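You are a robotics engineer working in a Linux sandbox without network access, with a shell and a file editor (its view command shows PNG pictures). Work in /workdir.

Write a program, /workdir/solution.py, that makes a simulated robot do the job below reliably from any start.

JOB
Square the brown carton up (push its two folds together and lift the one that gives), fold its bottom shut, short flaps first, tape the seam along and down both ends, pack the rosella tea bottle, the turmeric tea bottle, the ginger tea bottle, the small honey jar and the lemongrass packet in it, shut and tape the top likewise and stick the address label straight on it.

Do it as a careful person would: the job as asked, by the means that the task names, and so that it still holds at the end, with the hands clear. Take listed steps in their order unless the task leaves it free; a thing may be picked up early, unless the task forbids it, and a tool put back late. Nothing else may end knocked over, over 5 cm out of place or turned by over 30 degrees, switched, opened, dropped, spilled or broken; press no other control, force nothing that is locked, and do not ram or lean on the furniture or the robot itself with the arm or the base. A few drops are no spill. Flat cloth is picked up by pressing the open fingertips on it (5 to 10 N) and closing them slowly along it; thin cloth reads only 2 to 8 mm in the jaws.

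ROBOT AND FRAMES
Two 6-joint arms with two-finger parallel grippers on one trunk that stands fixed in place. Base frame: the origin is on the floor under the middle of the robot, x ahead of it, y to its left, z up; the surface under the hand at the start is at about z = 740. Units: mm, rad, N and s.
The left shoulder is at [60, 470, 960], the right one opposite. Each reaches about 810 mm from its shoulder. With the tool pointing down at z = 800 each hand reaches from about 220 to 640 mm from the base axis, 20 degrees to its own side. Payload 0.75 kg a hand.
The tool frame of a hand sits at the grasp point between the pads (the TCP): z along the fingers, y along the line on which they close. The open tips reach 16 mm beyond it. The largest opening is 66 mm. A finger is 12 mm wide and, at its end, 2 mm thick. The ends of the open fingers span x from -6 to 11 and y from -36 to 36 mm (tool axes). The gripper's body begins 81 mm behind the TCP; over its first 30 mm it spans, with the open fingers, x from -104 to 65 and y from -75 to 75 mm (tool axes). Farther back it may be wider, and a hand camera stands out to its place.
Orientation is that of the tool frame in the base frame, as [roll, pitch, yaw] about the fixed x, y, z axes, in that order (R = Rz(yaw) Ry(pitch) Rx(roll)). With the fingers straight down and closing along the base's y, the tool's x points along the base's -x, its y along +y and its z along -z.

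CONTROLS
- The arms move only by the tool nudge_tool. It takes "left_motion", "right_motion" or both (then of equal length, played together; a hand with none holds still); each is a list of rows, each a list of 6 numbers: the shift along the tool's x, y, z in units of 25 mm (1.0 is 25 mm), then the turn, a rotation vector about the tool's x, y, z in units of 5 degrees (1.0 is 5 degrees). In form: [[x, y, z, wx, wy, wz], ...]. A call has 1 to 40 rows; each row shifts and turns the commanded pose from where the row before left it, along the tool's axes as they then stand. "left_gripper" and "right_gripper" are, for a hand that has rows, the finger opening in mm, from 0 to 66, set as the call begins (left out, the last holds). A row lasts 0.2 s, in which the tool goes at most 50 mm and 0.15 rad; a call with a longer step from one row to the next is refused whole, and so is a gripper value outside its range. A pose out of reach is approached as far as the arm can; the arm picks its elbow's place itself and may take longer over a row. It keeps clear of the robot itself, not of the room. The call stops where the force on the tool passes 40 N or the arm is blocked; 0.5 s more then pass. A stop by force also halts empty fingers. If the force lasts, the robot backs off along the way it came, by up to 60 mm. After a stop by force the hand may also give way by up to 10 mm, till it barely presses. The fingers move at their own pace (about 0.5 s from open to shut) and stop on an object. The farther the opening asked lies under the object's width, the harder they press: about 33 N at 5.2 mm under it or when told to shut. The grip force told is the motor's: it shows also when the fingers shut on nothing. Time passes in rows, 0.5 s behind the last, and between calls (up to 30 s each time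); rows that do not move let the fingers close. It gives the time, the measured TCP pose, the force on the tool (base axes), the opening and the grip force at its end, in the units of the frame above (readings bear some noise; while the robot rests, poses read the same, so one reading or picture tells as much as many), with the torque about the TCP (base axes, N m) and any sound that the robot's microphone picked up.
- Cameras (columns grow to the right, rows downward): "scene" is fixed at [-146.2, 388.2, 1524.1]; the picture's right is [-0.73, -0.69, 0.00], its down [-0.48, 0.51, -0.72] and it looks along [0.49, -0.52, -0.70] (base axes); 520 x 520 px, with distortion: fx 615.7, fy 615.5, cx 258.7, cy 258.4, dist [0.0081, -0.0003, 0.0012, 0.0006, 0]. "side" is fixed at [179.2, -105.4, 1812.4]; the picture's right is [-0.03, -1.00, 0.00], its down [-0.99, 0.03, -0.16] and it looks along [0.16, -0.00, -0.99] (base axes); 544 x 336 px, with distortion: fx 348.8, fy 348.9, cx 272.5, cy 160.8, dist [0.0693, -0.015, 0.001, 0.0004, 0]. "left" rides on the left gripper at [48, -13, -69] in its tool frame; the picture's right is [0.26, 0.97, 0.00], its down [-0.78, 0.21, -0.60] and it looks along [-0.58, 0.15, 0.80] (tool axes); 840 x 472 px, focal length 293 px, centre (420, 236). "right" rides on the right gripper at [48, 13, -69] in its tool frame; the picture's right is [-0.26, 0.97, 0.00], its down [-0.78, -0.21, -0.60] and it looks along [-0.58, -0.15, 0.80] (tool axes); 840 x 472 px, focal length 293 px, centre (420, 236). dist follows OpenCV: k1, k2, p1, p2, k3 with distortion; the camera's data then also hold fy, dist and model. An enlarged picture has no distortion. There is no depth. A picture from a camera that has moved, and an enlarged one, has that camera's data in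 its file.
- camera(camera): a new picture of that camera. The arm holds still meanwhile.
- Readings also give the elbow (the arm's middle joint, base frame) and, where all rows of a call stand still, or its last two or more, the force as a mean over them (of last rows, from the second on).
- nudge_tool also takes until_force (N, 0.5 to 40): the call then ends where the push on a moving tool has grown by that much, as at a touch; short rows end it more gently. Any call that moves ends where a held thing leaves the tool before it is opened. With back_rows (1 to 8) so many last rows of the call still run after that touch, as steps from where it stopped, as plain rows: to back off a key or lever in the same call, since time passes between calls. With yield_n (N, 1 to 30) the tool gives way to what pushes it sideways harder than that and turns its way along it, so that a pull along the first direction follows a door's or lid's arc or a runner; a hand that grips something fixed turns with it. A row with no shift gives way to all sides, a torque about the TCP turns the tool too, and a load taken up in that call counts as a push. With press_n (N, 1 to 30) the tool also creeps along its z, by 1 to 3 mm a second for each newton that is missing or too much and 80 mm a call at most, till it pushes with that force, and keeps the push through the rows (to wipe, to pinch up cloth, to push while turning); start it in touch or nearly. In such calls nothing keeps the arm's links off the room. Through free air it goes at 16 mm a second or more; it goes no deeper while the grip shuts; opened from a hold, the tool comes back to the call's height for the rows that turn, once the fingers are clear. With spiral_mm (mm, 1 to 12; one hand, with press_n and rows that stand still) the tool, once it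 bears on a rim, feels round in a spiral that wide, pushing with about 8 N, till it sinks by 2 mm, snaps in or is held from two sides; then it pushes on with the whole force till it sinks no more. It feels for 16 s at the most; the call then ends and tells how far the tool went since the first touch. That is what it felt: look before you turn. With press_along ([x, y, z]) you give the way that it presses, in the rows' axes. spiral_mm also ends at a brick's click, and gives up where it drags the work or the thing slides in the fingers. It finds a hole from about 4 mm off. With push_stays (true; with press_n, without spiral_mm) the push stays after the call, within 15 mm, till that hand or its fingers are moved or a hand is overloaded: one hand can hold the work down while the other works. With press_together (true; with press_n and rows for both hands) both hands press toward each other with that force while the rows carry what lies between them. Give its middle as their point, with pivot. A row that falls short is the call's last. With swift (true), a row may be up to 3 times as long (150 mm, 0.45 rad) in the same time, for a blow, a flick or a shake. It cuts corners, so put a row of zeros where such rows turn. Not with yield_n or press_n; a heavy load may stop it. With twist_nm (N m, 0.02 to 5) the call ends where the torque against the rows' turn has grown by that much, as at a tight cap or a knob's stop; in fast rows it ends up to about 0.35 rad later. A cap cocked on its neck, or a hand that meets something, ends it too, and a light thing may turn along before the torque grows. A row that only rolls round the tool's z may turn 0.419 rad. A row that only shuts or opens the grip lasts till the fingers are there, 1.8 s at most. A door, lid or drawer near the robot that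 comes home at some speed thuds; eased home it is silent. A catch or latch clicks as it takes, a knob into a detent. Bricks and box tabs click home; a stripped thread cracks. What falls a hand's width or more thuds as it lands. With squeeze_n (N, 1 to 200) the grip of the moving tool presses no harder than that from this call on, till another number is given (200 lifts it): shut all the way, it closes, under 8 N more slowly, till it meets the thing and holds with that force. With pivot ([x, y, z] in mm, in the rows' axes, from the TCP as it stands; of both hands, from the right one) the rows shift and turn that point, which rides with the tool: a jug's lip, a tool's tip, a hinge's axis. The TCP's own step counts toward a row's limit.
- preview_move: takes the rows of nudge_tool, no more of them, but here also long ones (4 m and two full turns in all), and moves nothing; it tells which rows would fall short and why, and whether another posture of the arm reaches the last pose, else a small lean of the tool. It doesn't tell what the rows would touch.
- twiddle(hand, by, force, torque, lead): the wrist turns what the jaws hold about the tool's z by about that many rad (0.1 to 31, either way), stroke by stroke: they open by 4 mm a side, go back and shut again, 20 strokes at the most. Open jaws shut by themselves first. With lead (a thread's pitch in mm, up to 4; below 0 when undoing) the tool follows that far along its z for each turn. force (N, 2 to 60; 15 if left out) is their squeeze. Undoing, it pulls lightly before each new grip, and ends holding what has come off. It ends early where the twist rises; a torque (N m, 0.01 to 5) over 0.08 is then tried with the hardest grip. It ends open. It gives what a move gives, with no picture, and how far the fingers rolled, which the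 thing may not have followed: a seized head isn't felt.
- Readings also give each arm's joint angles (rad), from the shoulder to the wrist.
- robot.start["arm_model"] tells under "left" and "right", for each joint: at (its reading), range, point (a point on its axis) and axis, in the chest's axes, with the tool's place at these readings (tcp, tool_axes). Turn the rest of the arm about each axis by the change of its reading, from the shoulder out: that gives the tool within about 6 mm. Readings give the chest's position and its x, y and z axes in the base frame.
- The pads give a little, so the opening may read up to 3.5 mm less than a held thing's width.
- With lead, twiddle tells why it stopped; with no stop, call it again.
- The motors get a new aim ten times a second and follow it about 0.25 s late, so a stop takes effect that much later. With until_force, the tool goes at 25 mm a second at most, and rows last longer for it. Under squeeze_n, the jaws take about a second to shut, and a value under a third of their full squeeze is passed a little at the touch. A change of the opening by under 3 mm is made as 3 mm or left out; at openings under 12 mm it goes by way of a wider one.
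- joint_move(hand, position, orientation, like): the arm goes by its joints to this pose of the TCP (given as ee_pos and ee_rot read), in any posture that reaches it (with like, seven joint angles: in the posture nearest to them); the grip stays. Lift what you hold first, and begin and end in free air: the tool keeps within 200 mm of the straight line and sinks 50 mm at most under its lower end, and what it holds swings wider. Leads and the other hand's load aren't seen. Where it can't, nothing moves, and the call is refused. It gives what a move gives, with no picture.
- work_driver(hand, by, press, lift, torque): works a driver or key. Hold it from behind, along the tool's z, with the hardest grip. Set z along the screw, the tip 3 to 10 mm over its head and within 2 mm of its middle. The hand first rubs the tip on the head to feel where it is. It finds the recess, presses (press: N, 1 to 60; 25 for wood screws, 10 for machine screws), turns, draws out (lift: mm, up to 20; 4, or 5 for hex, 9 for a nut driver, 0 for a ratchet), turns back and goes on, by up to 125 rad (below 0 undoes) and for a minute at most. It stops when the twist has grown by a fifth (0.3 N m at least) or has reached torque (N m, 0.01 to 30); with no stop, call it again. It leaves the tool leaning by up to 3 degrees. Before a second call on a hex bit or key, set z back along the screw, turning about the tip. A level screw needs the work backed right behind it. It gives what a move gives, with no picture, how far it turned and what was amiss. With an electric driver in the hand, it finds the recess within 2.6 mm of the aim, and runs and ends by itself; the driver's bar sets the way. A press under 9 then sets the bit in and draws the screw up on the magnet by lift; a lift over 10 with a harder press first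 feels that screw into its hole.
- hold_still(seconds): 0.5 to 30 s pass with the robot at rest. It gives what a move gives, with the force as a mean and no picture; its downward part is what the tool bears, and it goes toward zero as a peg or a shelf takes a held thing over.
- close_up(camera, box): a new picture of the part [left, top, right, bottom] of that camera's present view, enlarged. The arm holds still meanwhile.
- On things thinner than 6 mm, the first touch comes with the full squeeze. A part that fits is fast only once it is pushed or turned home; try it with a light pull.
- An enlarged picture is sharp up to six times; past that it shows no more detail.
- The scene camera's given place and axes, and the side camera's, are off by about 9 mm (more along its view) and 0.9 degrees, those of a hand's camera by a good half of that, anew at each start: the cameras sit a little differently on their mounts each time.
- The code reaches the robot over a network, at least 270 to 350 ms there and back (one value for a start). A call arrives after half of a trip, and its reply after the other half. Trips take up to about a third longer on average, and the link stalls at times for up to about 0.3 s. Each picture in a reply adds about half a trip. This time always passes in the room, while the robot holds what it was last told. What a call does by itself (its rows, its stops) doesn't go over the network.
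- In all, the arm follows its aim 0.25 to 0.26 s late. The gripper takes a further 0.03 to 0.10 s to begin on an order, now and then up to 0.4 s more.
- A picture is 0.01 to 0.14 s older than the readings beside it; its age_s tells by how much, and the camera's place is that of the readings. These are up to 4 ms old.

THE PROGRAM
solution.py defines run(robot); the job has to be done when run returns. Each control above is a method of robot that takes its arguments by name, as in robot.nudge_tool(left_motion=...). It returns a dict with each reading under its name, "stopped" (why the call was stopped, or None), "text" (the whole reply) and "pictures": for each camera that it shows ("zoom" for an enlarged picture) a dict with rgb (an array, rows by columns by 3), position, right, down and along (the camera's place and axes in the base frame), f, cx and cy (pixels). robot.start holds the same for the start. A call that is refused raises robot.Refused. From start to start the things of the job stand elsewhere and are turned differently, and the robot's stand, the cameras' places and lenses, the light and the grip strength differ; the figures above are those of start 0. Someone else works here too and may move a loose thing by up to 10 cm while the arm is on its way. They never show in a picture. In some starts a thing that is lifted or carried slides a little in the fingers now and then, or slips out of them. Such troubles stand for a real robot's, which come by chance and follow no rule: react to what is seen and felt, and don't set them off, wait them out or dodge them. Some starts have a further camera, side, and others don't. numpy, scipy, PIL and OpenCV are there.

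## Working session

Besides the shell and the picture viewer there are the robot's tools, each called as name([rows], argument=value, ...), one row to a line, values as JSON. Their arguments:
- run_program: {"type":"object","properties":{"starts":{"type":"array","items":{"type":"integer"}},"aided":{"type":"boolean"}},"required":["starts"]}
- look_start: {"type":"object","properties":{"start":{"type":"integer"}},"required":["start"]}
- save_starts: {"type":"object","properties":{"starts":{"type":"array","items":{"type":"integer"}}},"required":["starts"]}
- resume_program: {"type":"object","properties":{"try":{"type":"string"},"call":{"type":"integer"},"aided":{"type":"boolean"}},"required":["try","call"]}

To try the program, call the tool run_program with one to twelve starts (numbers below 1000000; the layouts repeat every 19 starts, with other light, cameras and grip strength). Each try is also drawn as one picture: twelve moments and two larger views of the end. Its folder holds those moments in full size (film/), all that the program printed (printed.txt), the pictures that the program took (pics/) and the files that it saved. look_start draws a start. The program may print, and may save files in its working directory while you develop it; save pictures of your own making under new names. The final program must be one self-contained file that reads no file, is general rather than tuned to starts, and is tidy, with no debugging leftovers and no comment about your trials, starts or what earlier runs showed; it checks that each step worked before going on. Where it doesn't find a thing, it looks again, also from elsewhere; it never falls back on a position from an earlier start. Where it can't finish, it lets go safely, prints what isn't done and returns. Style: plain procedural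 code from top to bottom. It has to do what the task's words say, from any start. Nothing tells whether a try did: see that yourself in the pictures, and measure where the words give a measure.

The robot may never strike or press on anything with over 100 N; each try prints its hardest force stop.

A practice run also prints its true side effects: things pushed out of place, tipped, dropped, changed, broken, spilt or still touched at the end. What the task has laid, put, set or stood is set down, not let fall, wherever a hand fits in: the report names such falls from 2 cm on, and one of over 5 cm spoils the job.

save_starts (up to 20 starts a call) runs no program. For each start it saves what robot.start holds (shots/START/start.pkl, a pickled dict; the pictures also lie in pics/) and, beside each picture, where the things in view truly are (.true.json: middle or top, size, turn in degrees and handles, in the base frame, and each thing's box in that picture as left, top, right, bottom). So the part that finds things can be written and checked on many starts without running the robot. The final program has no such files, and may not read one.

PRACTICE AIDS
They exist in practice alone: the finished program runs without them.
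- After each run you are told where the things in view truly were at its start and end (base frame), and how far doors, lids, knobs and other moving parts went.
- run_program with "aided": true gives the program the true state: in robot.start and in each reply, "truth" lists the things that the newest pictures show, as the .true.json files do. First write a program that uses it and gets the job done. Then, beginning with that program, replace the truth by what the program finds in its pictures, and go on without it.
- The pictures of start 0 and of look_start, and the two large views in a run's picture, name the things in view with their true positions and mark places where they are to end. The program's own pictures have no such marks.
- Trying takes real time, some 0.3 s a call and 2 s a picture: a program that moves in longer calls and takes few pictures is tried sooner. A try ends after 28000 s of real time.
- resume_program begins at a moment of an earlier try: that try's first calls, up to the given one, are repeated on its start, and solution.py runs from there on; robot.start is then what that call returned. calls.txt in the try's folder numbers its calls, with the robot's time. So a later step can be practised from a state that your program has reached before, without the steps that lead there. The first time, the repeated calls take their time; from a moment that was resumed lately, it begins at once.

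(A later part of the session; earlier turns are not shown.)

View /tmp/v1.png

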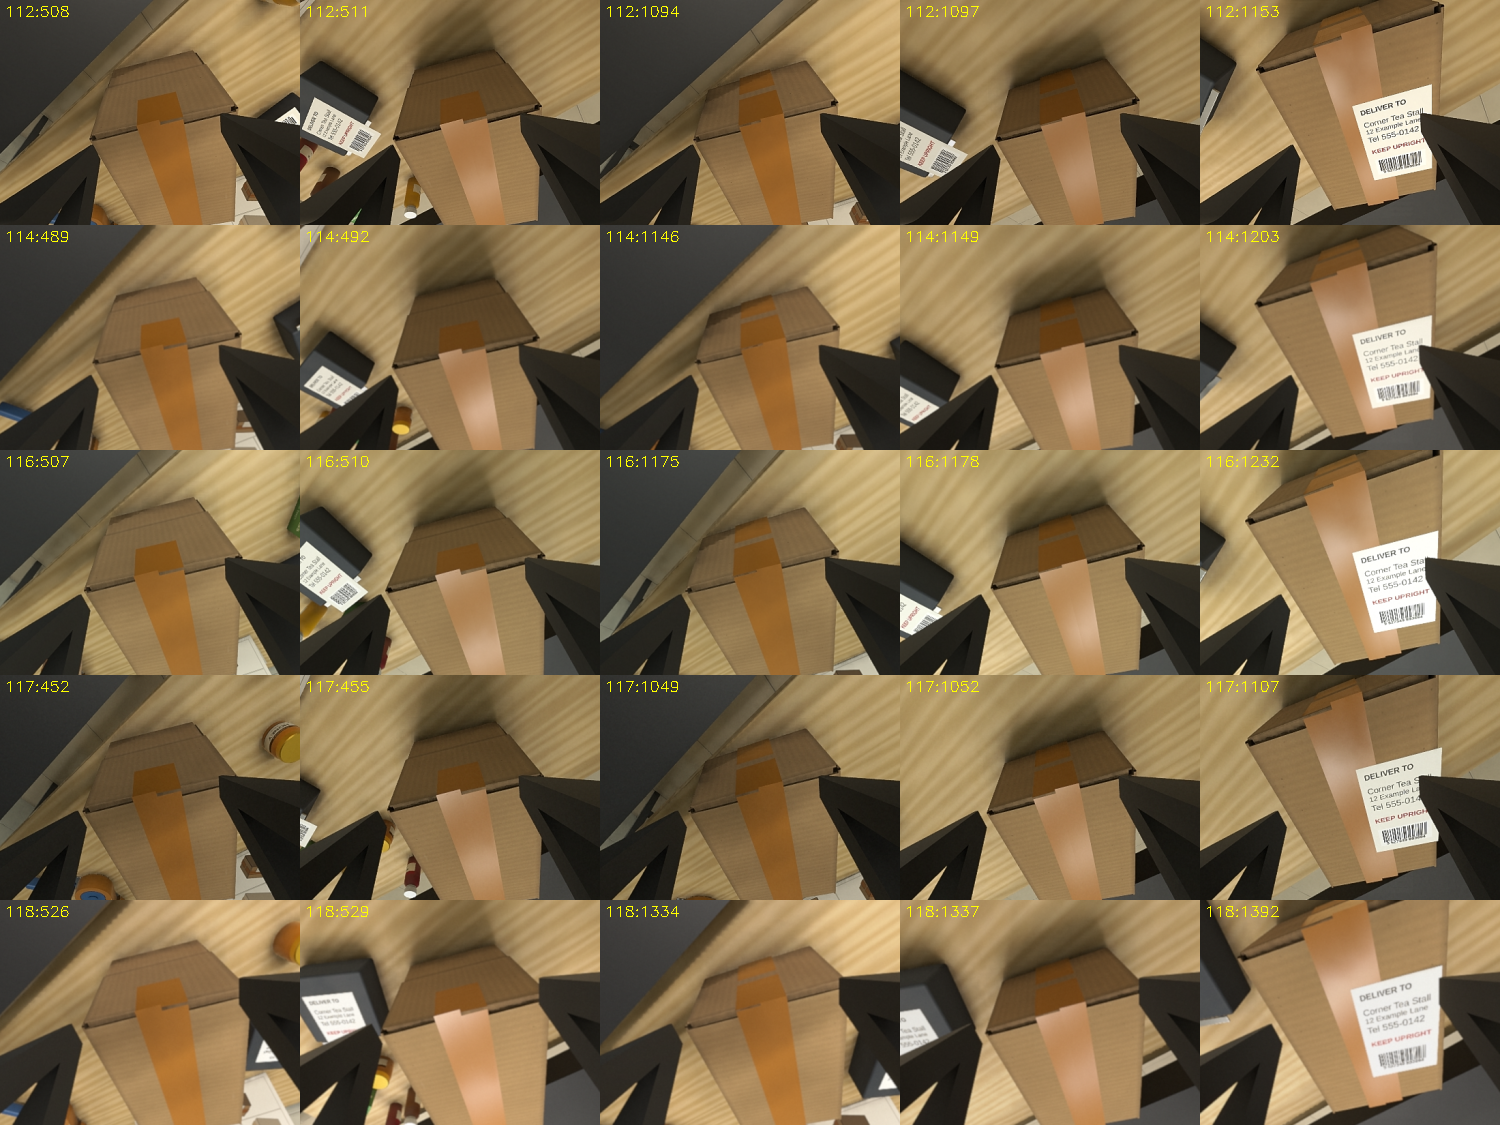

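View /tmp/v2.png

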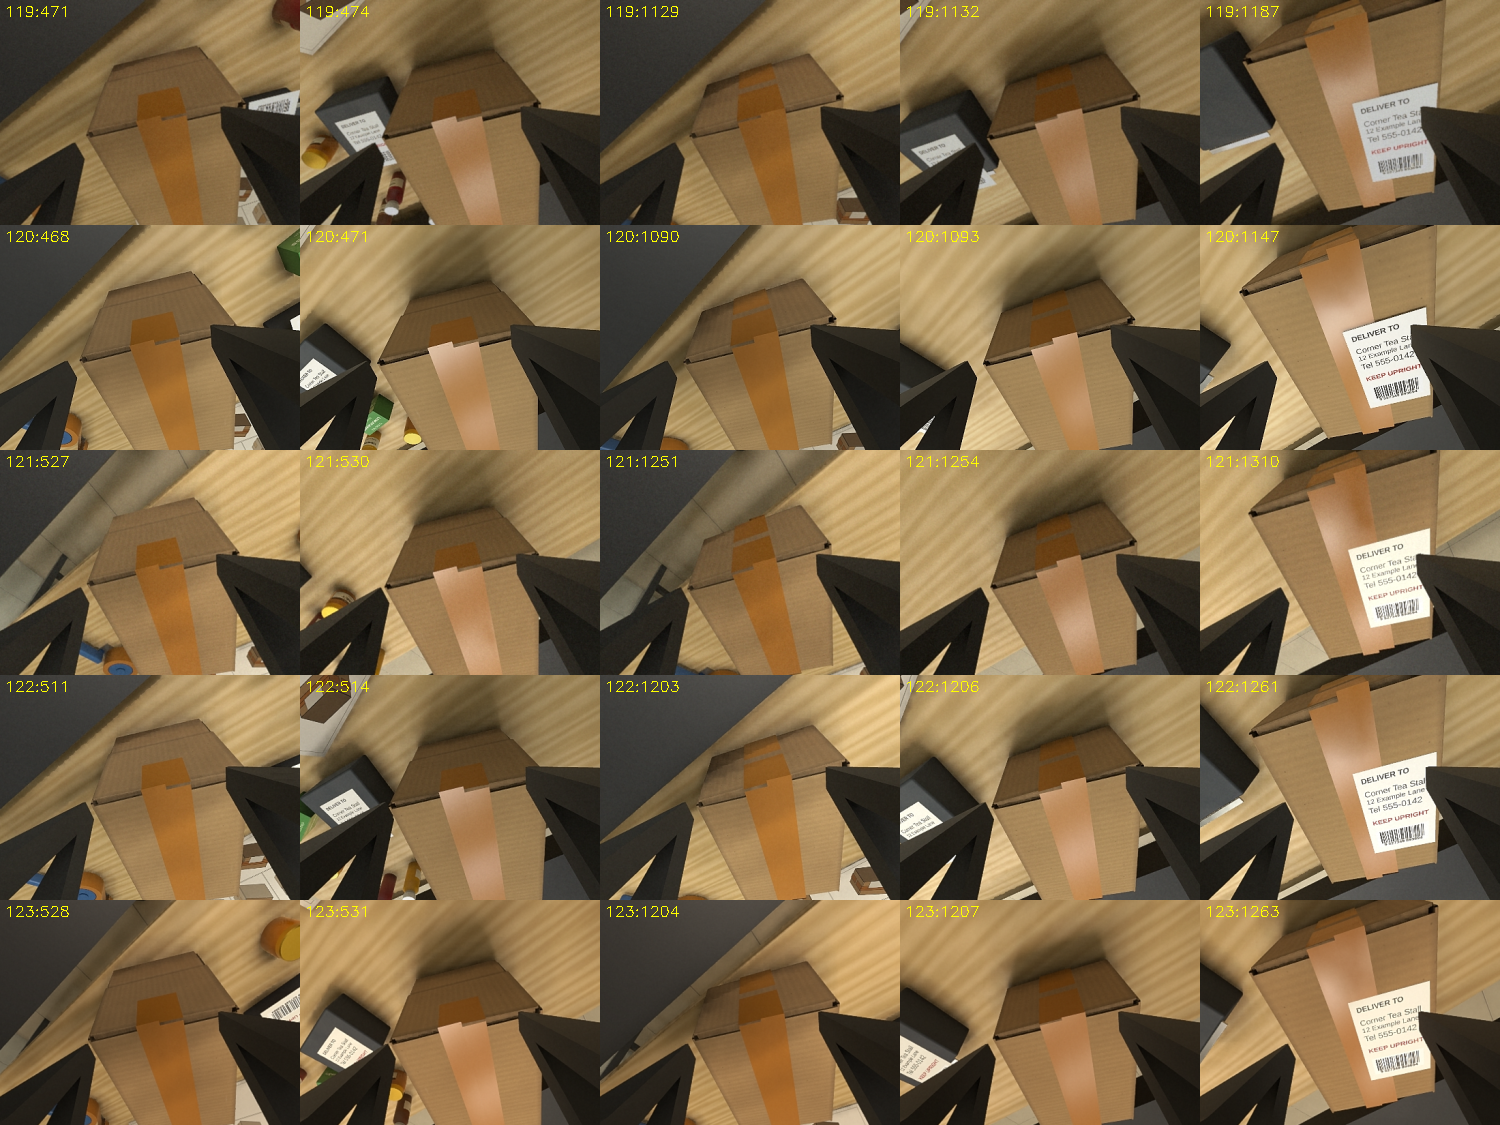

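```bash
cd /workdir/dev; wc -l *.py | tail -3; cat s1.py
```

```text
    18 ver.py
    24 vis0.py
  5607 total


TOUR = {
    "left": [
        (0.68, -0.02, 1.79, 0, 1.37, 0.16), (1.12, 0.3, 0.87, 0.07, 2.04, 0.69), (-0.26, 0.4, 1.69, 0.63, 1.96, -0.51),
        (1.22, 0.1, 0.98, -0.69, 1.53, -2.04), (1.07, 0.07, 2.42, -1.96, 0.99, 0.02), (0.84, 0.75, 0.78, -0.29, 1.87, -1.54),
        (0.96, 0.26, 1.87, -0.58, 0.39, -1.32), (0.68, -0.45, 2.53, 0.41, 0.43, -1.86), (-0.51, -0.35, 2.54, 1.03, 0.96, -2.21),
        (-0.51, 0.25, 2.14, 0.76, 1.8, -2.19), (-0.28, 0.46, 1.74, 1.08, 1.59, -1.65), (0.39, -0.24, 2.44, 1.7, 1.16, -0.75),
        (0.98, 0.13, 2.01, 0.9, 0.49, 0.06), (0.55, -0.77, 2.46, 1.4, 0.55, 0.25), (0.8, 0.26, 2.02, 1.68, 0.51, -0.47),
        (-0.59, -0.4, 2.54, 1.09, 1.65, 0.91), (-0.28, -0.21, 2.68, 1.83, 0.6, 1.63), (1.17, -0.15, 1.43, -0.42, 1.12, 2.44),
        (0.42, 0.66, 0.68, 1.16, 1.83, 1.59)],
    "right": [
        (0.68, -0.02, 1.79, 0, 1.37, 0.16), (1.2, 0.17, 1, -0.45, 1.93, 0.12), (1.07, 0.03, 2.05, -1.82, 0.54, -1.25),
        (1.22, 0.36, 1.58, -0.69, 1.35, -0.95), (-0.3, 0.47, 1.44, 0.62, 1.98, -1.09), (-0.54, -0.68, 2.5, 0.55, 0.89, -1.82),
        (-0.34, -0.64, 1.97, 0.75, 1.42, -2.53), (1.16, 0.24, 0.83, -0.76, 1.53, -1.84), (1.16, 0.46, 0.74, -1.01, 1.97, -1.91),
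        (-0.8, -0.09, 2.57, 1, 1.52, -0.68), (-0.7, -0.08, 2.64, 1.38, 1.49, -0.31), (-0.7, -0.48, 2.26, 1.06, 1.76, 0.57),
        (0.61, 0.37, 1.85, 1.62, 0.62, 0.03), (0.68, -0.51, 2.28, 1.46, 0.35, 0.96), (-0.7, -0.2, 2.5, 0.9, 1.15, 2.37),
        (0.83, -0.58, 2.36, 0.04, 0.78, 1.68), (0.85, 0.11, 2.09, -0.89, 0.34, 2.59), (0.51, -0.62, 2.02, 0.69, 0.76, 1.08),
        (0.09, 0.36, 0.77, 1.4, 1.92, 1.84)],
}
LOOKOUTS = [("left", pose([330, 130, 1080], down(rad(-50), rad(-10)))), ("right", pose([330, -170, 1130], down(rad(50), rad(10)))),
            ("left", pose([400, 300, 1040], down(rad(-20), rad(-15)))), ("right", pose([400, -600, 1020], down(rad(80), rad(-10))))]


def views_of(point, radius, hands=SHOULDER):
    return [close_view(camera, point, radius) for camera in G["fixed"]] + [picture(hand) for hand in hands]


def calibrate():
    """Show the hands' cameras the table from many postures and correct the arms' readings by them."""
    furnish(175, 560, -480)
    G["room"]["unknown"] = [solid(np.eye(4), (0, 900), (-900, 600), (TABLE, 870))]
    for hand in SHOULDER if tool("left")[1, 3] < -tool("right")[1, 3] else ("right", "left"):
        go(hand, fk(hand, TOUR[hand][0])[0], 66)
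    views = []
    for stop in zip(*TOUR.values()):
        move(*[between(hand, G["aim"][hand], fk(hand, q)[0], 30)[1:] for hand, q in zip(TOUR, stop)], step=36, turn=0.12)
        views += [picture(hand) for hand in SHOULDER]
    go(*LOOKOUTS[-1])
    views.append(picture("right"))
    rest()
    for camera in ("scene", "side"):
        try:
            views.append(picture(camera))
            G["fixed"][camera] = views[-1]
        except Trouble:
            pass
    views += views_of([650, -200, 850], 300) + views_of([400, 50, 770], 300, ()) + views_of([380, -400, 750], 300, ())
    agreeing = adjust(views)
    note("calibrated", agreeing, G["base"][2], {h: np.degrees(z).round(1) for h, z in G["zero"].items()})  #D
    if agreeing < 300:
        raise Trouble("the cameras' pictures do not agree")
    for hand in SHOULDER:
        G["aim"][hand], G["cmd"][hand] = tool(hand), shifted(G["cmd"][hand], G["base"])
    learn_wood(views)
    find_table(views)
    return views


def sought(finder, what, views):
    """What a finder makes of the views; where it finds nothing, the hands look from elsewhere too."""
    for hand, lookout in LOOKOUTS + [(None, None)]:
        found = finder(views)
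        keep(what, views)  #D
        if found is not None:
            rest()
            return found
        if hand:
            rest(*[h for h in SHOULDER if h != hand])
            go(hand, lookout, 66)
            views = views + [picture(hand)]
    raise Trouble(f"the {what} cannot be seen")


def survey():
    views = calibrate()
    G["goods"] = dict.fromkeys(["jar", "packet", "bottle 1", "bottle 2", "bottle 3"])
    G["gun"], G["label"] = sought(find_gun, "tape gun", views), sought(find_label, "label", views)
    sought(find_flat, "flat carton", views)
    look_for_goods()
    del G["room"]["unknown"]
    G["work"] = pose([max(355, G["table"]["near"] + 105), -160, TABLE], Rz(rad(68)))
    fit_frame()  #D


def look_for_goods():
    rest()
    sought(find_goods, "goods", views_of([400, 80, 790], 330))
    audit_goods()  #D


def good_balls(name):
    """Balls that cover a good, in its own frame."""
    good = kind_of(name)
    r = good["radius"] or 27
    return np.array([(x, 0, z, r) for x in (-good["half"][0] / 2, good["half"][0] / 2) for z in np.linspace(r - 4, good["height"] - r, 4)])


def width_of(name):
    return kind_of(name)["widths"][attitude_of(G["goods"][name])]


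def opening_for(name):
    return min(66, width_of(name) + 18)


def grip_options(hand, name, T, leans):
    """Headings, leans and the point for a grip on a standing good's top, or on a fallen one's middle from the end that is to rise."""
    good, k = kind_of(name), attitude_of(T)
    if k == 0:
        headings = heading_of(T) + np.array([0, math.pi]) if name == "packet" else bearing(hand, T[:3, 3]) + np.radians(np.arange(-120, 121, 15))
        return [(heading, lean) for heading in headings for lean in leans or (0, 12, 24, 36, 48)], at(T, [0, 0, good["height"] - good["depth"]])
    x, y, _ = T[:3, :3] @ attitudes(name)[k - 1][2, :3]
    options = [(math.atan2(-side * y, -side * x), side * lean) for side in (1, -1) for lean in leans or (45, 55, 35)]
    return options, np.maximum(middle_of(name, T) + 2 * Z, [-math.inf, -math.inf, TABLE + 27])


def grips(hand, name, leans=None, T=None, without=()):
    """Poses in which the hand can take a good, the best first."""
    T, solids, found = G["goods"][name] if T is None else T, obstacles(name, *without), []
    options, point = grip_options(hand, name, T, leans)
    for heading, lean in options:
        P = pose(point, down(heading, rad(lean)))
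        room = room_for(hand, [raised(P, h) for h in (0, 20, 45, 80)], opening_for(name), solids)
        if room > 4:
            found.append((abs(wrapped(heading - bearing(hand, point))) * 2 + abs(lean) / 8 - min(room, 18), P))
    return [P for _, P in sorted(found, key=lambda f: f[0])]


def last_look(hand, kind, T):
    """The frame of the good that is believed to be in frame T under the hand, by its outline and by its colour."""
    views = views_of(middle_of(kind, T), 110, [hand]) if attitude_of(T) else [picture(hand)]
    best, edges = pinned(views, kind, T, 7)
    sure = edges > (0.4 if attitude_of(T) else 0.62)
    if edges < 0.74 and not attitude_of(T):
        colour, S = spots_of(views, kind, *(T[:2, 3:] + [-64, 64]), 1)[0]
        turn = deg(wrapped(heading_of(S) - heading_of(T), math.pi)) * (kind == "packet")
        other, better = pinned(views, kind, nudged(T, [*(S - T)[:2, 3], turn]))
        best = other if better > edges else best
        sure = sure or (colour > 0.3 and np.linalg.norm((best - S)[:2, 3]) < 15)
        note("   looks", round(colour, 2), round(better, 2))  #D
    note("last look", kind, round(edges, 2), (best - T)[:2, 3], round(deg(turn_between(best, T)), 1)); keep("last " + kind, views)  #D
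    if not sure:
        raise Trouble(f"the {kind} is not where it was")
    return best


def take(hand, name, P):
    """Close on a good after a last look at it; returns the hand's pose in the good's frame."""
    T, kind = G["goods"][name], name.split()[0]
    above = 2 * middle_of(name, T)[2] - TABLE + 26 - P[2, 3]
    go(hand, raised(P, 80), opening_for(name))
    for limit in (18, 7):
        offset, seen = settle(hand, raised(P, above), (1, 1, 0), 1.5), last_look(hand, kind, T)
        change = max(np.linalg.norm(middle_of(name, seen) - middle_of(name, T)), deg(turn_between(seen, T)))
        T, P = seen, seen @ inv(T) @ P
        if change > limit or room_for(hand, [P], opening_for(name), obstacles(name)) < -3:
            raise Trouble(f"the {kind} is not where it was")
        if change < 7:
            break
    mv(hand, raised(shifted(P, offset), above - 6), step=6)
    for height in (0, 5):
        mv(hand, raised(shifted(P, offset), height), step=6)
        rel(hand, [0, 0, 0], grip=0, rest=9, squeeze_n=kind_of(name)["squeeze"])
        st("took " + name, [hand])  #D
        if holds(hand, name):
            return inv(T) @ tool(hand)
        set_grip(hand, opening_for(name))
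    raise Trouble(f"the {kind} is not in the jaws")


def holds(hand, name):
    return -6 < gap(hand) - width_of(name) < 3


def gauge_good(hand, name, D):
    """The hand's pose in the frame of the good that it carries: D, unless the good is clearly seen to have slid."""
    if not holds(hand, name):
        raise Trouble(f"the {name.split()[0]} slipped from the jaws")
    if attitude_of(G["goods"][name]):
        return D
    T, good = tool(hand) @ inv(D), kind_of(name)
    views = views_of(middle_of(name, T), 110, [hand])
    keep("held " + name, views); KEPT[-1]["T"] = T  #D

    def hanging(x):
        return T @ pose(D[:3, 3] + unit(np.cross(D[:3, 1], Z)) * x[1] + Z * x[2], rotv(D[:3, 1], rad(x[0]))) @ pose(-D[:3, 3])

    def outline(x):
        return [at(hanging(x), part) for part in [good["top"], *good["body"]]]

    x, score = fit(views, outline, (9, 8, 9))
    slid = score > fit(views, outline, (1, 1.5, 1.5))[1] + 0.115
    note("held", name, x, round(score, 2), "SLID" * int(slid)); audit_held(name, T, hanging(x * slid))  #D
    return inv(hanging(x)) @ tool(hand) if slid else D


def set_down(hand, Q, opening, aside=(0, 0, 0), highest=26):
    """Lower what the hand holds till it stands, open gently and rise off it; above a rim's height it keeps aside."""
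    Q = shifted(Q, settle(hand, pose([*(Q[:3, 3] + aside)[:2], G["aim"][hand][2, 3] - 6], Q[:3, :3]), (1, 1, 0), 1.5))
    for height, step in ((122, 12), (116, 4), (55, 12), (38, 8), (24, 8), (16, 4), (8, 4), (-1.5, 3)):
        if G["aim"][hand][2, 3] > Q[2, 3] + height:
            mv(hand, shifted(raised(Q, height), np.multiply(aside, height > 120)), step=step)
            if (tool(hand) - Q)[2, 3] > height + (4.5 if height < 24 else 11):
                break
    height, width = (tool(hand) - Q)[2, 3], gap(hand)
    st(f"set {height:.0f}", [hand])  #D
    if height > highest:
        raise Trouble("something is in the way of setting down")
    mv(hand, raised(Q, height - 2), grip=0, rest=4, squeeze_n=3)
    set_grip(hand, min(66, width + 5))
    set_grip(hand, opening)
    mv(hand, raised(Q, height + 40), step=8)


def carry(hand, name, P, path, spot, opening, aside=(0, 0, 0)):
    """Take a good in pose P, carry it along a path and stand it on a spot; if that fails, it is put back."""
    T, D = G["goods"][name], take(hand, name, P)
    try:
        mv(hand, path[0], step=10)
        mv(hand, path[1:], step=15)
        set_down(hand, spot @ gauge_good(hand, name, D), opening, aside)
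    except Trouble:
        st("trouble", [hand]); audit_goods(True)  #D
        nearest = int(np.argmin([np.linalg.norm((C - tool(hand))[:3, 3] * [1, 1, 0.3]) for C in path]))
        mv(hand, path[nearest::-1], step=12)
        if gap(hand) > 15:
            set_down(hand, T @ gauge_good(hand, name, D), opening_for(name), highest=math.inf)
        raise
    rel(hand, [0, 0, max(80, (path[-1] - spot @ D)[2, 3] - kind_of(name)["height"]) - 40], step=12)


def carry_path(hand, name, P, spot):
    """The lowest free way on which a good, held in pose P, gets over a spot; None if there is none."""
    T, solids, width = G["goods"][name], obstacles(name, "table"), width_of(name)
    Q, load = spot @ inv(T) @ P, carried(inv(P) @ T, good_balls(name))
    if room_for(hand, [raised(Q, h) for h in (0, 20, 45, 80)], opening_for(name), obstacles(name)) < 6:
        return None
    need = min(15, room_for(hand, [P], width, solids, load) - 2, room_for(hand, [Q], width, solids, load) - 2)
    for lift in (30, 90, 135):
        path = between(hand, raised(P, lift), raised(Q, lift), 12)
        if (room_for(hand, [raised(P, lift / 2)] + path + [raised(Q, lift / 2)], width, solids, load) > need
                and room_for(hand, path, width, G["room"]["table"], load) > 10):
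            return path
    return None


def transfer_plan(name, spots, hand="left", leans=None):
    """The hand, its grip, its way and the first of the spots that it can take a good to; None if there is none."""
    for P in grips(hand, name, leans)[:12]:
        for spot in spots:
            path = carry_path(hand, name, P, spot)
            if path:
                return hand, P, path, spot
    return None


def transfer(name, plan):
    if plan is None:
        raise Trouble(f"no way is free for the {name.split()[0]}")
    hand, P, path, spot = plan
    note("transfer", hand, name, attitude_of(G["goods"][name]), show_frame(G["goods"][name]), "->", attitude_of(spot), show_frame(spot), "lift", round(path[0][2, 3] - P[2, 3]), "lean", round(deg(math.acos(-P[2, 2]))))  #D
    rest(*[other for other in SHOULDER if other != hand])
    carry(hand, name, P, path, spot, opening_for(name))
    stand_good(name, spot)
    audit_goods(True)  #D


def free_places(name, xs, ys, cost, busy, radius):
    """Places on the table, the cheapest first, that are that far from the other things and from the busy balls."""
    solids, found = obstacles(name, "table"), []
    points = grid(xs, ys, TABLE, 15).reshape(-1, 3)
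    for p in points[on_table(points, max(45, radius))]:
        room = distance(np.array([(*p[:2], TABLE + z, radius) for z in (25, 55, 85)]), solids)
        column = solid(pose(p), (0, 0), (0, 0), (0, kind_of(name)["height"] - 0.65 * radius), radius)
        if room > 15 and (len(busy) == 0 or distance(busy, [column]) > 22):
            found.append((cost(p) - min(room, 50), p))
    return [p for _, p in sorted(found, key=lambda f: f[0])]


def free_spots(name, xs, ys, cost, busy=()):
    """Frames in which a standing good can be stood at the best free places."""
    places_ = free_places(name, xs, ys, cost, busy, 44 if name == "packet" else 25)[:40]
    return [pose(p, Rz(rad(turn)) @ G["goods"][name][:3, :3]) for p in places_ for turn in (0, 45, -45, 90, -90)]


def righting_plan(name, busy):
    """A transfer that tips a fallen good back up, or else one that lays it where a hand gets at it for that."""
    T, k = G["goods"][name], attitude_of(G["goods"][name])
    for A, leans, radius in ((attitudes(name)[k - 1], None, 46), (attitudes(name)[k], (0, 20, -20, 40, -40, 55, -55), 60)):
        places_ = free_places(name, (200, 600), (0, 390), lambda p: 0.08 * np.linalg.norm(p - T[:3, 3]), busy, radius)
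        spots = [pose(p, Rz(rad(yaw))) @ A for p in places_[::1 + len(places_) // 16] for yaw in range(0, 360, 30)]
        spots = [S for S in spots if not attitude_of(S) or len(grips("left", name, T=S)) > 1]
        plan = transfer_plan(name, spots, "left", leans) or transfer_plan(name, spots, "right", leans)
        if plan:
            return plan
    return None


def stand_aside(name, ys, cost, busy=()):
    fallen = attitude_of(G["goods"][name])
    transfer(name, righting_plan(name, busy) if fallen else transfer_plan(name, free_spots(name, (200, 600), ys, cost, busy)))


def first_to_move(name):
    """The good itself if a hand gets at it, else the one that keeps the left hand from it."""
    near = sorted(G["goods"], key=lambda n: np.linalg.norm(G["goods"][n][:3, 3] - G["goods"][name][:3, 3]))
    free = [n for n in near if (righting_plan(n, ()) if attitude_of(G["goods"][n]) else grips("left", n))]
    return next((n for n in free if n == name or grips("left", name, without=[n])), (free + near)[0])


def make_room(busy=(), margin=14):
    """Stand fallen goods up, and those that are in the way of the coming moves aside."""
    for _ in range(16):
        names = [n for n, T in G["goods"].items() if attitude_of(T) or (len(busy) and distance(busy, G["room"][n]) < margin)]
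        if not names:
            return
        wanted = max(names, key=lambda n: G["goods"][n][1, 3] + 1000 * bool(grips("left", n)))
        name, start = first_to_move(wanted), G["goods"][wanted][:3, 3]
        try:
            stand_aside(name, (60, 390), lambda p: (0.08 if name == wanted else -0.08) * np.linalg.norm(p - start), busy)
            if len(names) > 1:
                continue
        except Trouble as why:
            report(why)
            withdraw(*[hand for hand in SHOULDER if tool(hand)[2, 3] < 960])
        look_for_goods()
    raise Trouble("the goods cannot be stood aside")
```

```bash
cd /workdir/dev; cat ../runs/103_start113/printed.txt | tail -30; echo ----; cat ../runs/103_start115/printed.txt | tail -30; ls ../runs/103_start113 ../runs/103_start113/film; ls ../runs/103_start115/pics | grep png | tr '\n' ' '
```

```text
Looking again, because a move was stopped (stopped in row 6 (left hand): the held thing left the tool; the commanded pose is now the measured one).
Looking again, because the jar is not where it was.
Looking again, because a move was stopped (stopped in row 4 (left hand): the held thing left the tool; the commanded pose is now the measured one).
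Stopped because the goods cannot all be packed. Not done: packing, folding the top, taping the top, sticking the label on.
----
Looking again, because a move was stopped (stopped in row 5 (right hand): the held thing left the tool; the commanded pose is now the measured one).
Looking again, because the jar is not where it was.
Looking again, because the jar is not where it was.
Looking again, because the jar is not where it was.
Looking again, because the jar is not where it was.
Looking again, because the jar is not where it was.
Looking again, because the jar is not where it was.
Looking again, because the jar is not where it was.
Looking again, because the jar is not where it was.
Looking again, because the jar is not where it was.
Looking again, because the jar is not where it was.
Looking again, because the jar is not where it was.
Looking again, because the jar is not where it was.
Looking again, because the jar is not where it was.
Looking again, because the jar is not where it was.
Looking again, because the jar is not where it was.
Stopped because the goods cannot be stood aside. Not done: packing, folding the top, taping the top, sticking the label on.
../runs/103_start113:
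calls.txt
film
film.png
pics
printed.txt
solution.py

../runs/103_start113/film:
00_0s.png
01_67s.png
02_135s.png
03_220s.png
04_339s.png
05_526s.png
06_815s.png
07_1007s.png
08_1239s.png
09_1527s.png
10_1880s.png
11_2250s.png
000_left.png 000_right.png 000_scene.png 000_side.png 005_left.png 006_right.png 009_left.png 010_right.png 013_left.png 014_right.png 017_left.png 018_right.png 021_left.png 022_right.png 025_left.png 026_right.png 029_left.png 030_right.png 033_left.png 034_right.png 037_left.png 038_right.png 042_left.png 043_right.png 046_left.png 047_right.png 050_left.png 051_right.png 054_left.png 055_right.png 058_left.png 059_right.png 062_left.png 063_right.png 066_left.png 067_right.png 070_left.png 071_right.png 074_left.png 075_right.png 078_left.png 079_right.png 082_right.png 087_scene.png 088_side.png 089_zoom.png 090_zoom.png 091_left.png 092_right.png 093_zoom.png 094_zoom.png 095_zoom.png 096_zoom.png 1002_zoom.png 1003_zoom.png 1004_left.png 1008_zoom.png 1009_zoom.png 100_zoom.png 1010_left.png 1011_right.png 1014_left.png 1019_right.png 101_zoom.png 1027_zoom.png 1028_zoom.png 1029_left.png 102_left.png 1033_zoom.png 1034_zoom.png 1035_left.png 1036_right.png 1039_left.png 103_right.png 1044_right.png 109_left.png 116_zoom.png 117_zoom.png 118_left.png 134_zoom.png 135_zoom.png 136_left.png 137_right.png 156_zoom.png 157_zoom.png 158_left.png 159_right.png 215_right.png 219_right.png 220_zoom.png 221_zoom.png 245_right.png 248_right.png 250_zoom.png 251_zoom.png 278_right.png 281_right.png 282_zoom.png 283_zoom.png 322_right.png 325_right.png 326_zoom.png 327_zoom.png 349_right.png 352_right.png 353_zoom.png 354_zoom.png 361_right.png 368_zoom.png 369_zoom.png 370_right.png 380_zoom.png 381_zoom.png 382_right.png 388_zoom.png 389_zoom.png 390_right.png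 409_zoom.png 410_zoom.png 411_right.png 429_zoom.png 430_zoom.png 431_right.png 443_right.png 444_zoom.png 445_zoom.png 448_right.png 451_right.png 452_zoom.png 453_zoom.png 479_right.png 482_right.png 483_zoom.png 484_zoom.png 487_right.png 490_right.png 491_zoom.png 492_zoom.png 508_right.png 511_right.png 512_zoom.png 513_zoom.png 515_zoom.png 516_zoom.png 517_left.png 518_right.png 523_left.png 529_zoom.png 530_zoom.png 531_left.png 549_zoom.png 550_zoom.png 551_left.png 552_right.png 558_left.png 564_zoom.png 565_zoom.png 566_left.png 581_zoom.png 582_zoom.png 583_left.png 584_right.png 591_right.png 603_right.png 607_right.png 608_zoom.png 609_zoom.png 612_zoom.png 613_zoom.png 614_left.png 615_right.png 618_left.png 623_right.png 631_zoom.png 632_zoom.png 633_left.png 637_zoom.png 638_zoom.png 639_left.png 640_right.png 643_left.png 649_right.png 655_left.png 661_zoom.png 662_zoom.png 663_left.png 682_zoom.png 683_zoom.png 684_left.png 685_right.png 688_left.png 693_right.png 701_zoom.png 702_zoom.png 703_left.png 707_zoom.png 708_zoom.png 709_left.png 710_right.png 713_left.png 718_right.png 726_zoom.png 727_zoom.png 728_left.png 732_zoom.png 733_zoom.png 734_left.png 735_right.png 738_left.png 743_right.png 750_zoom.png 751_zoom.png 752_left.png 756_zoom.png 757_zoom.png 758_left.png 759_right.png 762_left.png 768_right.png 776_zoom.png 777_zoom.png 778_left.png 782_zoom.png 783_zoom.png 784_left.png 785_right.png 788_left.png 793_right.png 801_zoom.png 802_zoom.png 803_left.png 807_zoom.png 808_zoom.png 809_left.png 810_right.png 814_left.png 819_right.png 826_zoom.png 827_zoom.png 828_left.png 832_zoom.png 833_zoom.png 834_left.png 835_right.png 838_left.png 843_right.png 849_zoom.png 850_zoom.png 851_left.png 855_zoom.png 856_zoom.png 857_left.png 858_right.png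 862_left.png 867_right.png 875_zoom.png 876_zoom.png 877_left.png 881_zoom.png 882_zoom.png 883_left.png 884_right.png 887_left.png 892_right.png 900_zoom.png 901_zoom.png 902_left.png 906_zoom.png 907_zoom.png 908_left.png 909_right.png 913_left.png 918_right.png 926_zoom.png 927_zoom.png 928_left.png 932_zoom.png 933_zoom.png 934_left.png 935_right.png 938_left.png 943_right.png 951_zoom.png 952_zoom.png 953_left.png 957_zoom.png 958_zoom.png 959_left.png 960_right.png 963_left.png 969_right.png 977_zoom.png 978_zoom.png 979_left.png 983_zoom.png 984_zoom.png 985_left.png 986_right.png 989_left.png 994_right.png 
```

```bash
cd /workdir/dev; cat find.py; sed -n '/^def spread/,$p' s5.py; sed -n '1,20p' s5.py
```

```text
# Each kind: colour of its top, size, width in the jaws in each attitude, depth and force of the grip, outline.
GOODS = {
    "jar": {"colour": "gold", "half": (0, 0), "radius": 25, "height": 64, "widths": (49, 50), "depth": 6, "squeeze": 22,
            "top": drum((0, 0), 23, (53, 63)), "body": [drum((0, 0), 25, (1, 46))]},
    "packet": {"colour": "green", "half": (40, 22.5), "radius": 0, "height": 60, "widths": (45, 45, 60), "depth": 6, "squeeze": 7.5,
               "top": block((-40, 40), (-22.5, 22.5), (0, 60)), "body": []},
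    "bottle": {"colour": "white", "half": (0, 0), "radius": 20, "height": 111, "widths": (30, 39), "depth": 4, "squeeze": 22,
               "top": drum((0, 0), 15.2, (95, 110.5)), "body": [drum((0, 0), 19.5, (1, 78))]},
}
SLOTS = [block(xs, (-41.2, -36.8), (11.5,)) for xs in ((67, 139), (-139, -67))]
GUN = [drum((36, 8.5), 54, (-23, 24.5)), drum((36, 8.5), 36, (26, 26.5)), drum((141.5, -50.5), 12, (-26, 26)), block((-153, -24), (-28, -6), (-14, 14))]
GUN_PLATE = np.array([(x, y, -29.0) for x, y in ((-40, -32), (-40, 22), (66, 22), (143, -47), (137, -55))])
LABEL = block((-57, 57), (-38, 38), (0,))
PLATFORM = np.array([[50, -800, 833], [170, -800, 833], [50, 500, 833], [170, 500, 833]])
WHOLE = ((150, 800), (-780, 480))


def heading_of(T):
    return math.atan2(T[1, 0], T[0, 0])


def wrapped(angle, period=2 * math.pi):
    return (angle + period / 2) % period - period / 2


def find_table(views):
    """The table's near and left edges and the foot of the board behind it."""
    points = grid(*WHOLE, TABLE, 5)
    wood = cv2.medianBlur((chart(views, "wood", points) > 0.4).astype(np.uint8), 7) > 0
    xs, ys = points[:, 0, 0], points[0, :, 1]
    near = np.median(xs[wood[:, (ys > -450) & (ys < 300)].argmax(0)])
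    left = np.median(ys[::-1][wood[(xs > near) & (xs < 650), ::-1].argmax(1)])
    behind = ~wood[xs > 520][:, (ys > -330) & (ys < -110)]
    behind[-1] = True
    far = np.percentile(xs[xs > 520][behind.argmax(0)], 30)
    right = np.where(wood & (ys < -200), ys, ys[0])[(xs >= far) & (xs < far + 70)].max(1).min()
    G["table"] = {"near": near, "left": left, "far": far}
    note("board", far, right)  #D
    furnish(near, far, min(right - 10, -380))


def on_table(points, margin=0):
    x, y, edge = points[..., 0], points[..., 1], G["table"]
    return (x > edge["near"] + margin) & (y < edge["left"] - margin) & ((x < edge["far"] - margin) | (y > 120))


def find_flat(views):
    """The flat carton's frame: under the middle of its lowest wall, x away from the robot, y toward the left fold."""
    points = grid(*WHOLE, TABLE + 10, 2.5)
    shade = chart(views, "shade", points)
    shade[~on_table(points, 5)] = np.median(shade)
    shapes, found = [((0, -75), (140, 185), 0), ((103, -40), (36, 2), 1), ((-103, -40), (36, 2), 1)], []
    for _, rough in places(np.minimum(shade, 0.45), points, shapes[:1], np.radians(np.arange(-70, 71, 2)), 3):
        near = np.linalg.norm(points - rough[:3, 3], axis=-1) < 30
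        _, F = places(shade, points, shapes, heading_of(rough) + np.radians(np.arange(-5, 5.1)), allowed=near)[0]
        found.append(refined(views, F, SLOTS, (15, 8, 4), panels=lambda x: [PLATFORM]))
    F, edges = max(found, key=lambda f: f[1])
    note("flat", [round(f[1], 2) for f in found], show_frame(F))  #D
    if edges < 0.57:
        return None
    lay_flat(F)
    return F


def lay_flat(F):
    G["flat"], G["room"]["flat"] = F, [solid(F, (-141, 141), (-260, 110), (0, 12))]


def overturned_guns(views):
    """Frames of a gun that lies on its wrong side or stands on either edge, and how well their outlines agree with the views."""
    points = grid(WHOLE[0], (-800, -150), TABLE + 30, 2.5)
    _, handle = places(chart(views, "blue", points), points, [((0, 0), (57, 14), 0)], np.radians(np.arange(0, 180, 2)))[0]
    found = []
    for (height, pitch, over), turn in itertools.product(((27, -3.3, 180), (49.5, -18.7, -90), (45.5, -6.7, 90)), (0, 180)):
        R = Ry(rad(pitch)) @ Rx(rad(over))
        K = nudged(handle, [0, 0, turn]) @ pose([*R[:2] @ [92, 17, 0], height], R)
        found.append(refined(views, K, [GUN[0], *GUN[2:], GUN_PLATE], (14, 14, 12), (-92, -17, 0), dark=True))
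    note("overturned", [round(float(f[1]), 2) for f in found], max(found, key=lambda f: f[1])[0][:3, 3])  #D
    return found


def find_gun(views):
    """The lying gun's frame: at its middle, x from the handle to the nose, z toward the open side of the roll."""
    points = grid(WHOLE[0], (-800, -150), TABLE + 50, 2.5)
    shapes = [((36, 8.5), (0, 0), 36), ((-88, -17), (64, 11), 0)]
    score, K = places(chart(views, "blue", points), points, shapes, np.radians(np.arange(0, 360, 2)))[0]
    K, edges = refined(views, raised(K, 29), GUN, (6, 6, 11), (36, 8.5, 0), dark=True)
    if score < 0.45 or edges < 0.6:
        K, edges = max([(K, edges)] + overturned_guns(views), key=lambda f: f[1])
    note("gun", round(score, 2), round(edges, 2), K[:3, 3], round(deg(heading_of(K))), (lambda t: t and (t["centre"], t["yaw"], t["tilt"]))(truth("tape gun", 4)))  #D
    if score < 0.45 and edges < 0.47:
        return None
    G["room"]["gun"] = [solid(K, (36, 36), (8.5, 8.5), (-29, 0), 40), solid(K, (-6, 78), (-34, 51), (-29, 29)), solid(K, (-18, 90), (-8, 25), (-29, 29)),
                        solid(K, (20, 52), (-46, 63), (-29, 29)), solid(K, (60, 154), (-63, -15), (-29, 29)), solid(K, (-153, 0), (-29, -5), (-29, 16))]
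    return K


def find_label(views):
    """The frame of the label on its feeder: at its middle, x from its free end into the feeder."""
    points = grid(WHOLE[0], (-250, 480), TABLE + 75, 2.5)
    white = chart(views, "white", points) * on_table(points)
    score, L = places(white, points, [((0, 0), (57, 38), 0)], np.radians(np.arange(-80, 81, 2)))[0]
    L, _ = refined(views, shifted(L, [0, 0, 75]), [LABEL], (5, 5, 3), dark=True)
    note("label", round(score, 2), round(_, 2), show_frame(L))  #D
    if score < 0.5:
        return None
    G["room"]["feeder"] = [solid(L, (-33, 85), (-60, 60), (-75, 0))]
    G["room"]["label"] = [solid(L, (-53, 0), (-35, 35), (-2, 0))]
    return L


def spots_of(views, kind, xs, ys, number, floor=TABLE):
    """The likeliest places (score, frame) of a kind of goods, by the colour of its top."""
    good = GOODS[kind]
    points = grid(xs, ys, floor + good["height"] - 5, 2)
    values = chart(views, good["colour"], points)
    if kind == "packet":
        return places(values, points, [((0, 0), good["half"], 0)], np.radians(np.arange(0, 180, 5)), number)
    return places(values, points, [((0, 0), (0, 0), good["top"][0, 0])], number=number)


def kind_of(name):
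    return GOODS[name.split()[0]]


def attitudes(kind):
    """The frames over its place on the table in which a good can rest: upright, tipped over once, and twice."""
    good = kind_of(kind)
    (a, b), h = np.add(good["half"], good["radius"]), good["height"] / 2
    return [np.eye(4), pose([-h, 0, a], Ry(math.pi / 2)), pose([0, h, b], Rx(math.pi / 2))][:2 + (kind == "packet")]


def attitude_of(T):
    return int(np.abs(T[2, [2, 0, 1]]).argmax())


def middle_of(name, T):
    return at(T, [0, 0, kind_of(name)["height"] / 2])


def carton_panels():
    return panels_of(**G["carton"]) if "carton" in G else []


def pinned(views, kind, T, span=4, whole=False):
    """A good's frame refined by its outline, or that of its top alone, and how well that agrees with the views."""
    good = GOODS[kind]
    parts = [good["top"]] + good["body"] * (whole or attitude_of(T) > 0)
    spans = (span + 5, span + 5, span + 3) if kind == "packet" or attitude_of(T) else (span, span)
    return refined(views, T, parts, spans, Z * good["height"] / 2, panels=lambda x: carton_panels() * whole)


def good_solid(name, T):
    good = kind_of(name)
    (a, b), r = good["half"], good["radius"]
    return solid(T, (-a, a), (-b, b), (0.65 * r * attitude_of(T), good["height"] - 0.65 * r), r)


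def stand_good(name, T):
    G["goods"][name], G["room"][name] = T, [good_solid(name, T)]


def in_the_open(points):
    """Which points lie over the table, and neither in the carton nor at the gun or the feeder."""
    free = on_table(points, -10)
    for frame, half, radius in [s for name in ("gun", "feeder", "inside") for s in G["room"].get(name, [])]:
        free = free & ((np.abs(at(frame, points)) - half)[..., :2].max(-1) > radius + 8)
    return free


def guesses(views, kind, number, fallen):
    """Frames in which a kind of goods may rest on the table, by its colour and by its footprint."""
    good, xs, ys = GOODS[kind], (G["table"]["near"] - 20, 720), (-400, G["table"]["left"] + 20)
    found = [T for _, T in spots_of(views, kind, xs, ys, 8) if in_the_open(T[:3, 3])][:number]
    for k, A in list(enumerate(attitudes(kind)))[kind == "bottle":1 + 2 * fallen]:
        size, rolls = at(A, np.vstack([good["top"], *good["body"]])).max(0), k > 0 and kind != "packet"
        points = grid(xs, ys, TABLE + (size[2] / 2 if rolls else size[2] - 7), 2.5)
        r, yaws = (size[0], [0]) if kind == "jar" and k == 0 else (4, np.radians(np.arange(0, 180, 6)))
        for _, T in places(filled(views, points, carton_panels()), points, [((0, 0), size[:2] - r, r)], yaws, number, in_the_open(points)):
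            found += [nudged(T, [0, 0, turn]) @ A for turn in (0, 180)[:1 + rolls]]
    return found


def judged(views, kind, T):
    """How well a good in about this frame agrees with the views in all, and by its outline; and its frame."""
    good = GOODS[kind]
    T, edges = pinned(views, kind, T, whole=True)
    cores = [at(T, part.mean(0) + share * (part - part.mean(0))) for part in [good["top"], *good["body"]] for share in (0.7, 0.4)]
    colour, full = chart(views, good["colour"], cores[0][None]).mean(), filled(views, np.vstack(cores)[None], carton_panels()).mean()
    return edges + (colour + full) / 4, edges, T


def find_goods(views):
    """The frames of the goods that are still to be packed, if all of them are seen; to see a fallen one takes many views."""
    missing, many, found = list(G["goods"]), len(views) > 5, []
    for kind in GOODS:
        number = sum(name.startswith(kind) for name in missing)
        if number:
            found += [(*judged(views, kind, T), kind) for T in guesses(views, kind, number + 1, many)]
    for score, edges, T, kind in sorted(found, key=lambda f: -f[0]):
        name = next((name for name in missing if name.startswith(kind)), None)
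        others = [s for other in G["goods"] if other not in missing for s in G["room"][other]]
        sure = score > 0.8 if many else score > 0.92 and edges > 0.53
        if name and sure and distance(carried(T, good_balls(name)), others) > -10:
            missing.remove(name)
            stand_good(name, T if attitude_of(T) else pinned(views, kind, T, 2)[0])
            note("  ", name, attitude_of(T), round(score, 2), round(edges, 2)) if edges < 0.52 or attitude_of(T) else 0  #D
    note("   missing", missing, len(views)) if missing else 0  #D
    return None if missing else G["goods"]


def panels_of(B, shear, flaps, depth):
    """The four walls and four upper flaps (+x, -x, +y, -y; degrees inward) of the carton whose rim has the frame B."""
    walls, leaves = [], []
    for ends, angle, drop in zip((((1, -1), (1, 1)), ((-1, 1), (-1, -1)), ((1, 1), (-1, 1)), ((-1, -1), (1, -1))), np.radians(flaps), (0, 0, 3.5, 3.5)):
        a, b = (np.array([78.5 * sx * math.cos(rad(shear)), 113.5 * sy + 78.5 * sx * math.sin(rad(shear)), -drop]) for sx, sy in ends)
        walls.append(at(B, [a, b, a - Z * (depth - drop), b - Z * (depth - drop)]))
        along = unit(b - a)
        inward = np.cross(Z, along)
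        lift = (inward * (1 - math.cos(angle)) + Z * math.sin(angle)) * 1.75
        a, b, leaf = a + 4 * along + lift, b - 4 * along + lift, 75 * (Z * math.cos(angle) + inward * math.sin(angle))
        leaves.append(at(B, [a, b, a + leaf, b + leaf]))
    return walls + leaves


def place_carton(**state):
    carton = G.setdefault("carton", {})
    carton.update(state)
    G["room"]["carton"] = []
    for a, b, c, _ in panels_of(**carton):
        frame = pose(a, axes(np.cross(b - a, c - a), b - a))
        G["room"]["carton"].append(solid(frame, (0, np.linalg.norm(b - a)), (0, np.linalg.norm(c - a)), (0, 0), 2))
    G["room"]["inside"] = [solid(carton["B"], (-78, 78), (-113, 113), (-carton["depth"], -60))]


def fit_carton(views, span, flap_span):
    """Refine the carton's place, shear and flaps; returns how well its edges agree with the views."""
    B, shear, flaps, depth = (G["carton"][key] for key in ("B", "shear", "flaps", "depth"))
    flaps = np.array(flaps, float)

    def body(x):
        return panels_of(nudged(B, x), shear + x[3], flaps, depth)

    x, score = fit(views, lambda x: body(x)[:8 if flap_span == 0 else 4], (span, span, span / 2.5, 4), body)
    B, shear = nudged(B, x), shear + x[3]
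    for i in range(4 if flap_span else 0):
        turns = [(0.35, 0)]
        for start in (0, -45, 45) if flap_span > 30 else (0,):
            def leaves(x):
                return panels_of(B, shear, flaps + np.eye(4)[i] * (start + x[0]), depth)

            turn, edges = fit(views, lambda x: [leaves(x)[4 + i]], (flap_span if flap_span <= 30 else 22,), leaves)
            turns.append((edges - 0.04 * (start != 0), start + turn[0]))
        flaps[i] += max(turns)[1]
    x, score = fit(views, body, (4, 4, 2, 2), body)
    place_carton(B=nudged(B, x), shear=shear + x[3], flaps=flaps)
    return score


# Where a good goes in the rim's frame (x, y, floor), and the hand's headings, lean and tilt there (degrees).
BERTHS = {
    "jar": (26, -32, -130.5, (-30, -45), 27, 0),
    "packet": (26, 62, -126.5, (0,), 20, 16),
    "bottle 1": (49, 12, -134, (0, -15, 15), 18, 0),
    "bottle 2": (0, 10, -134, (-30, -45, -15), 12, 0),
    "bottle 3": (-49, 0, -134, (180, 165, 195), 18, 0),
}


def roll_pose(C, turn, back=0):
    """The right hand's open fingertips astride the axis about which the carton is turned over."""
    angle = -rad(turn + 40)
    return C @ tip_at([-78.5 - back, 0, 0], Rx(angle) @ Ry(rad(12) * math.cos(angle)) @ axes(X, Z), (2, 0, 15))


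def clamp(stations, back=0, squeeze=8, **options):
    """Take both hands, with the carton between them, through stations (frame on its axis, turn)."""
```

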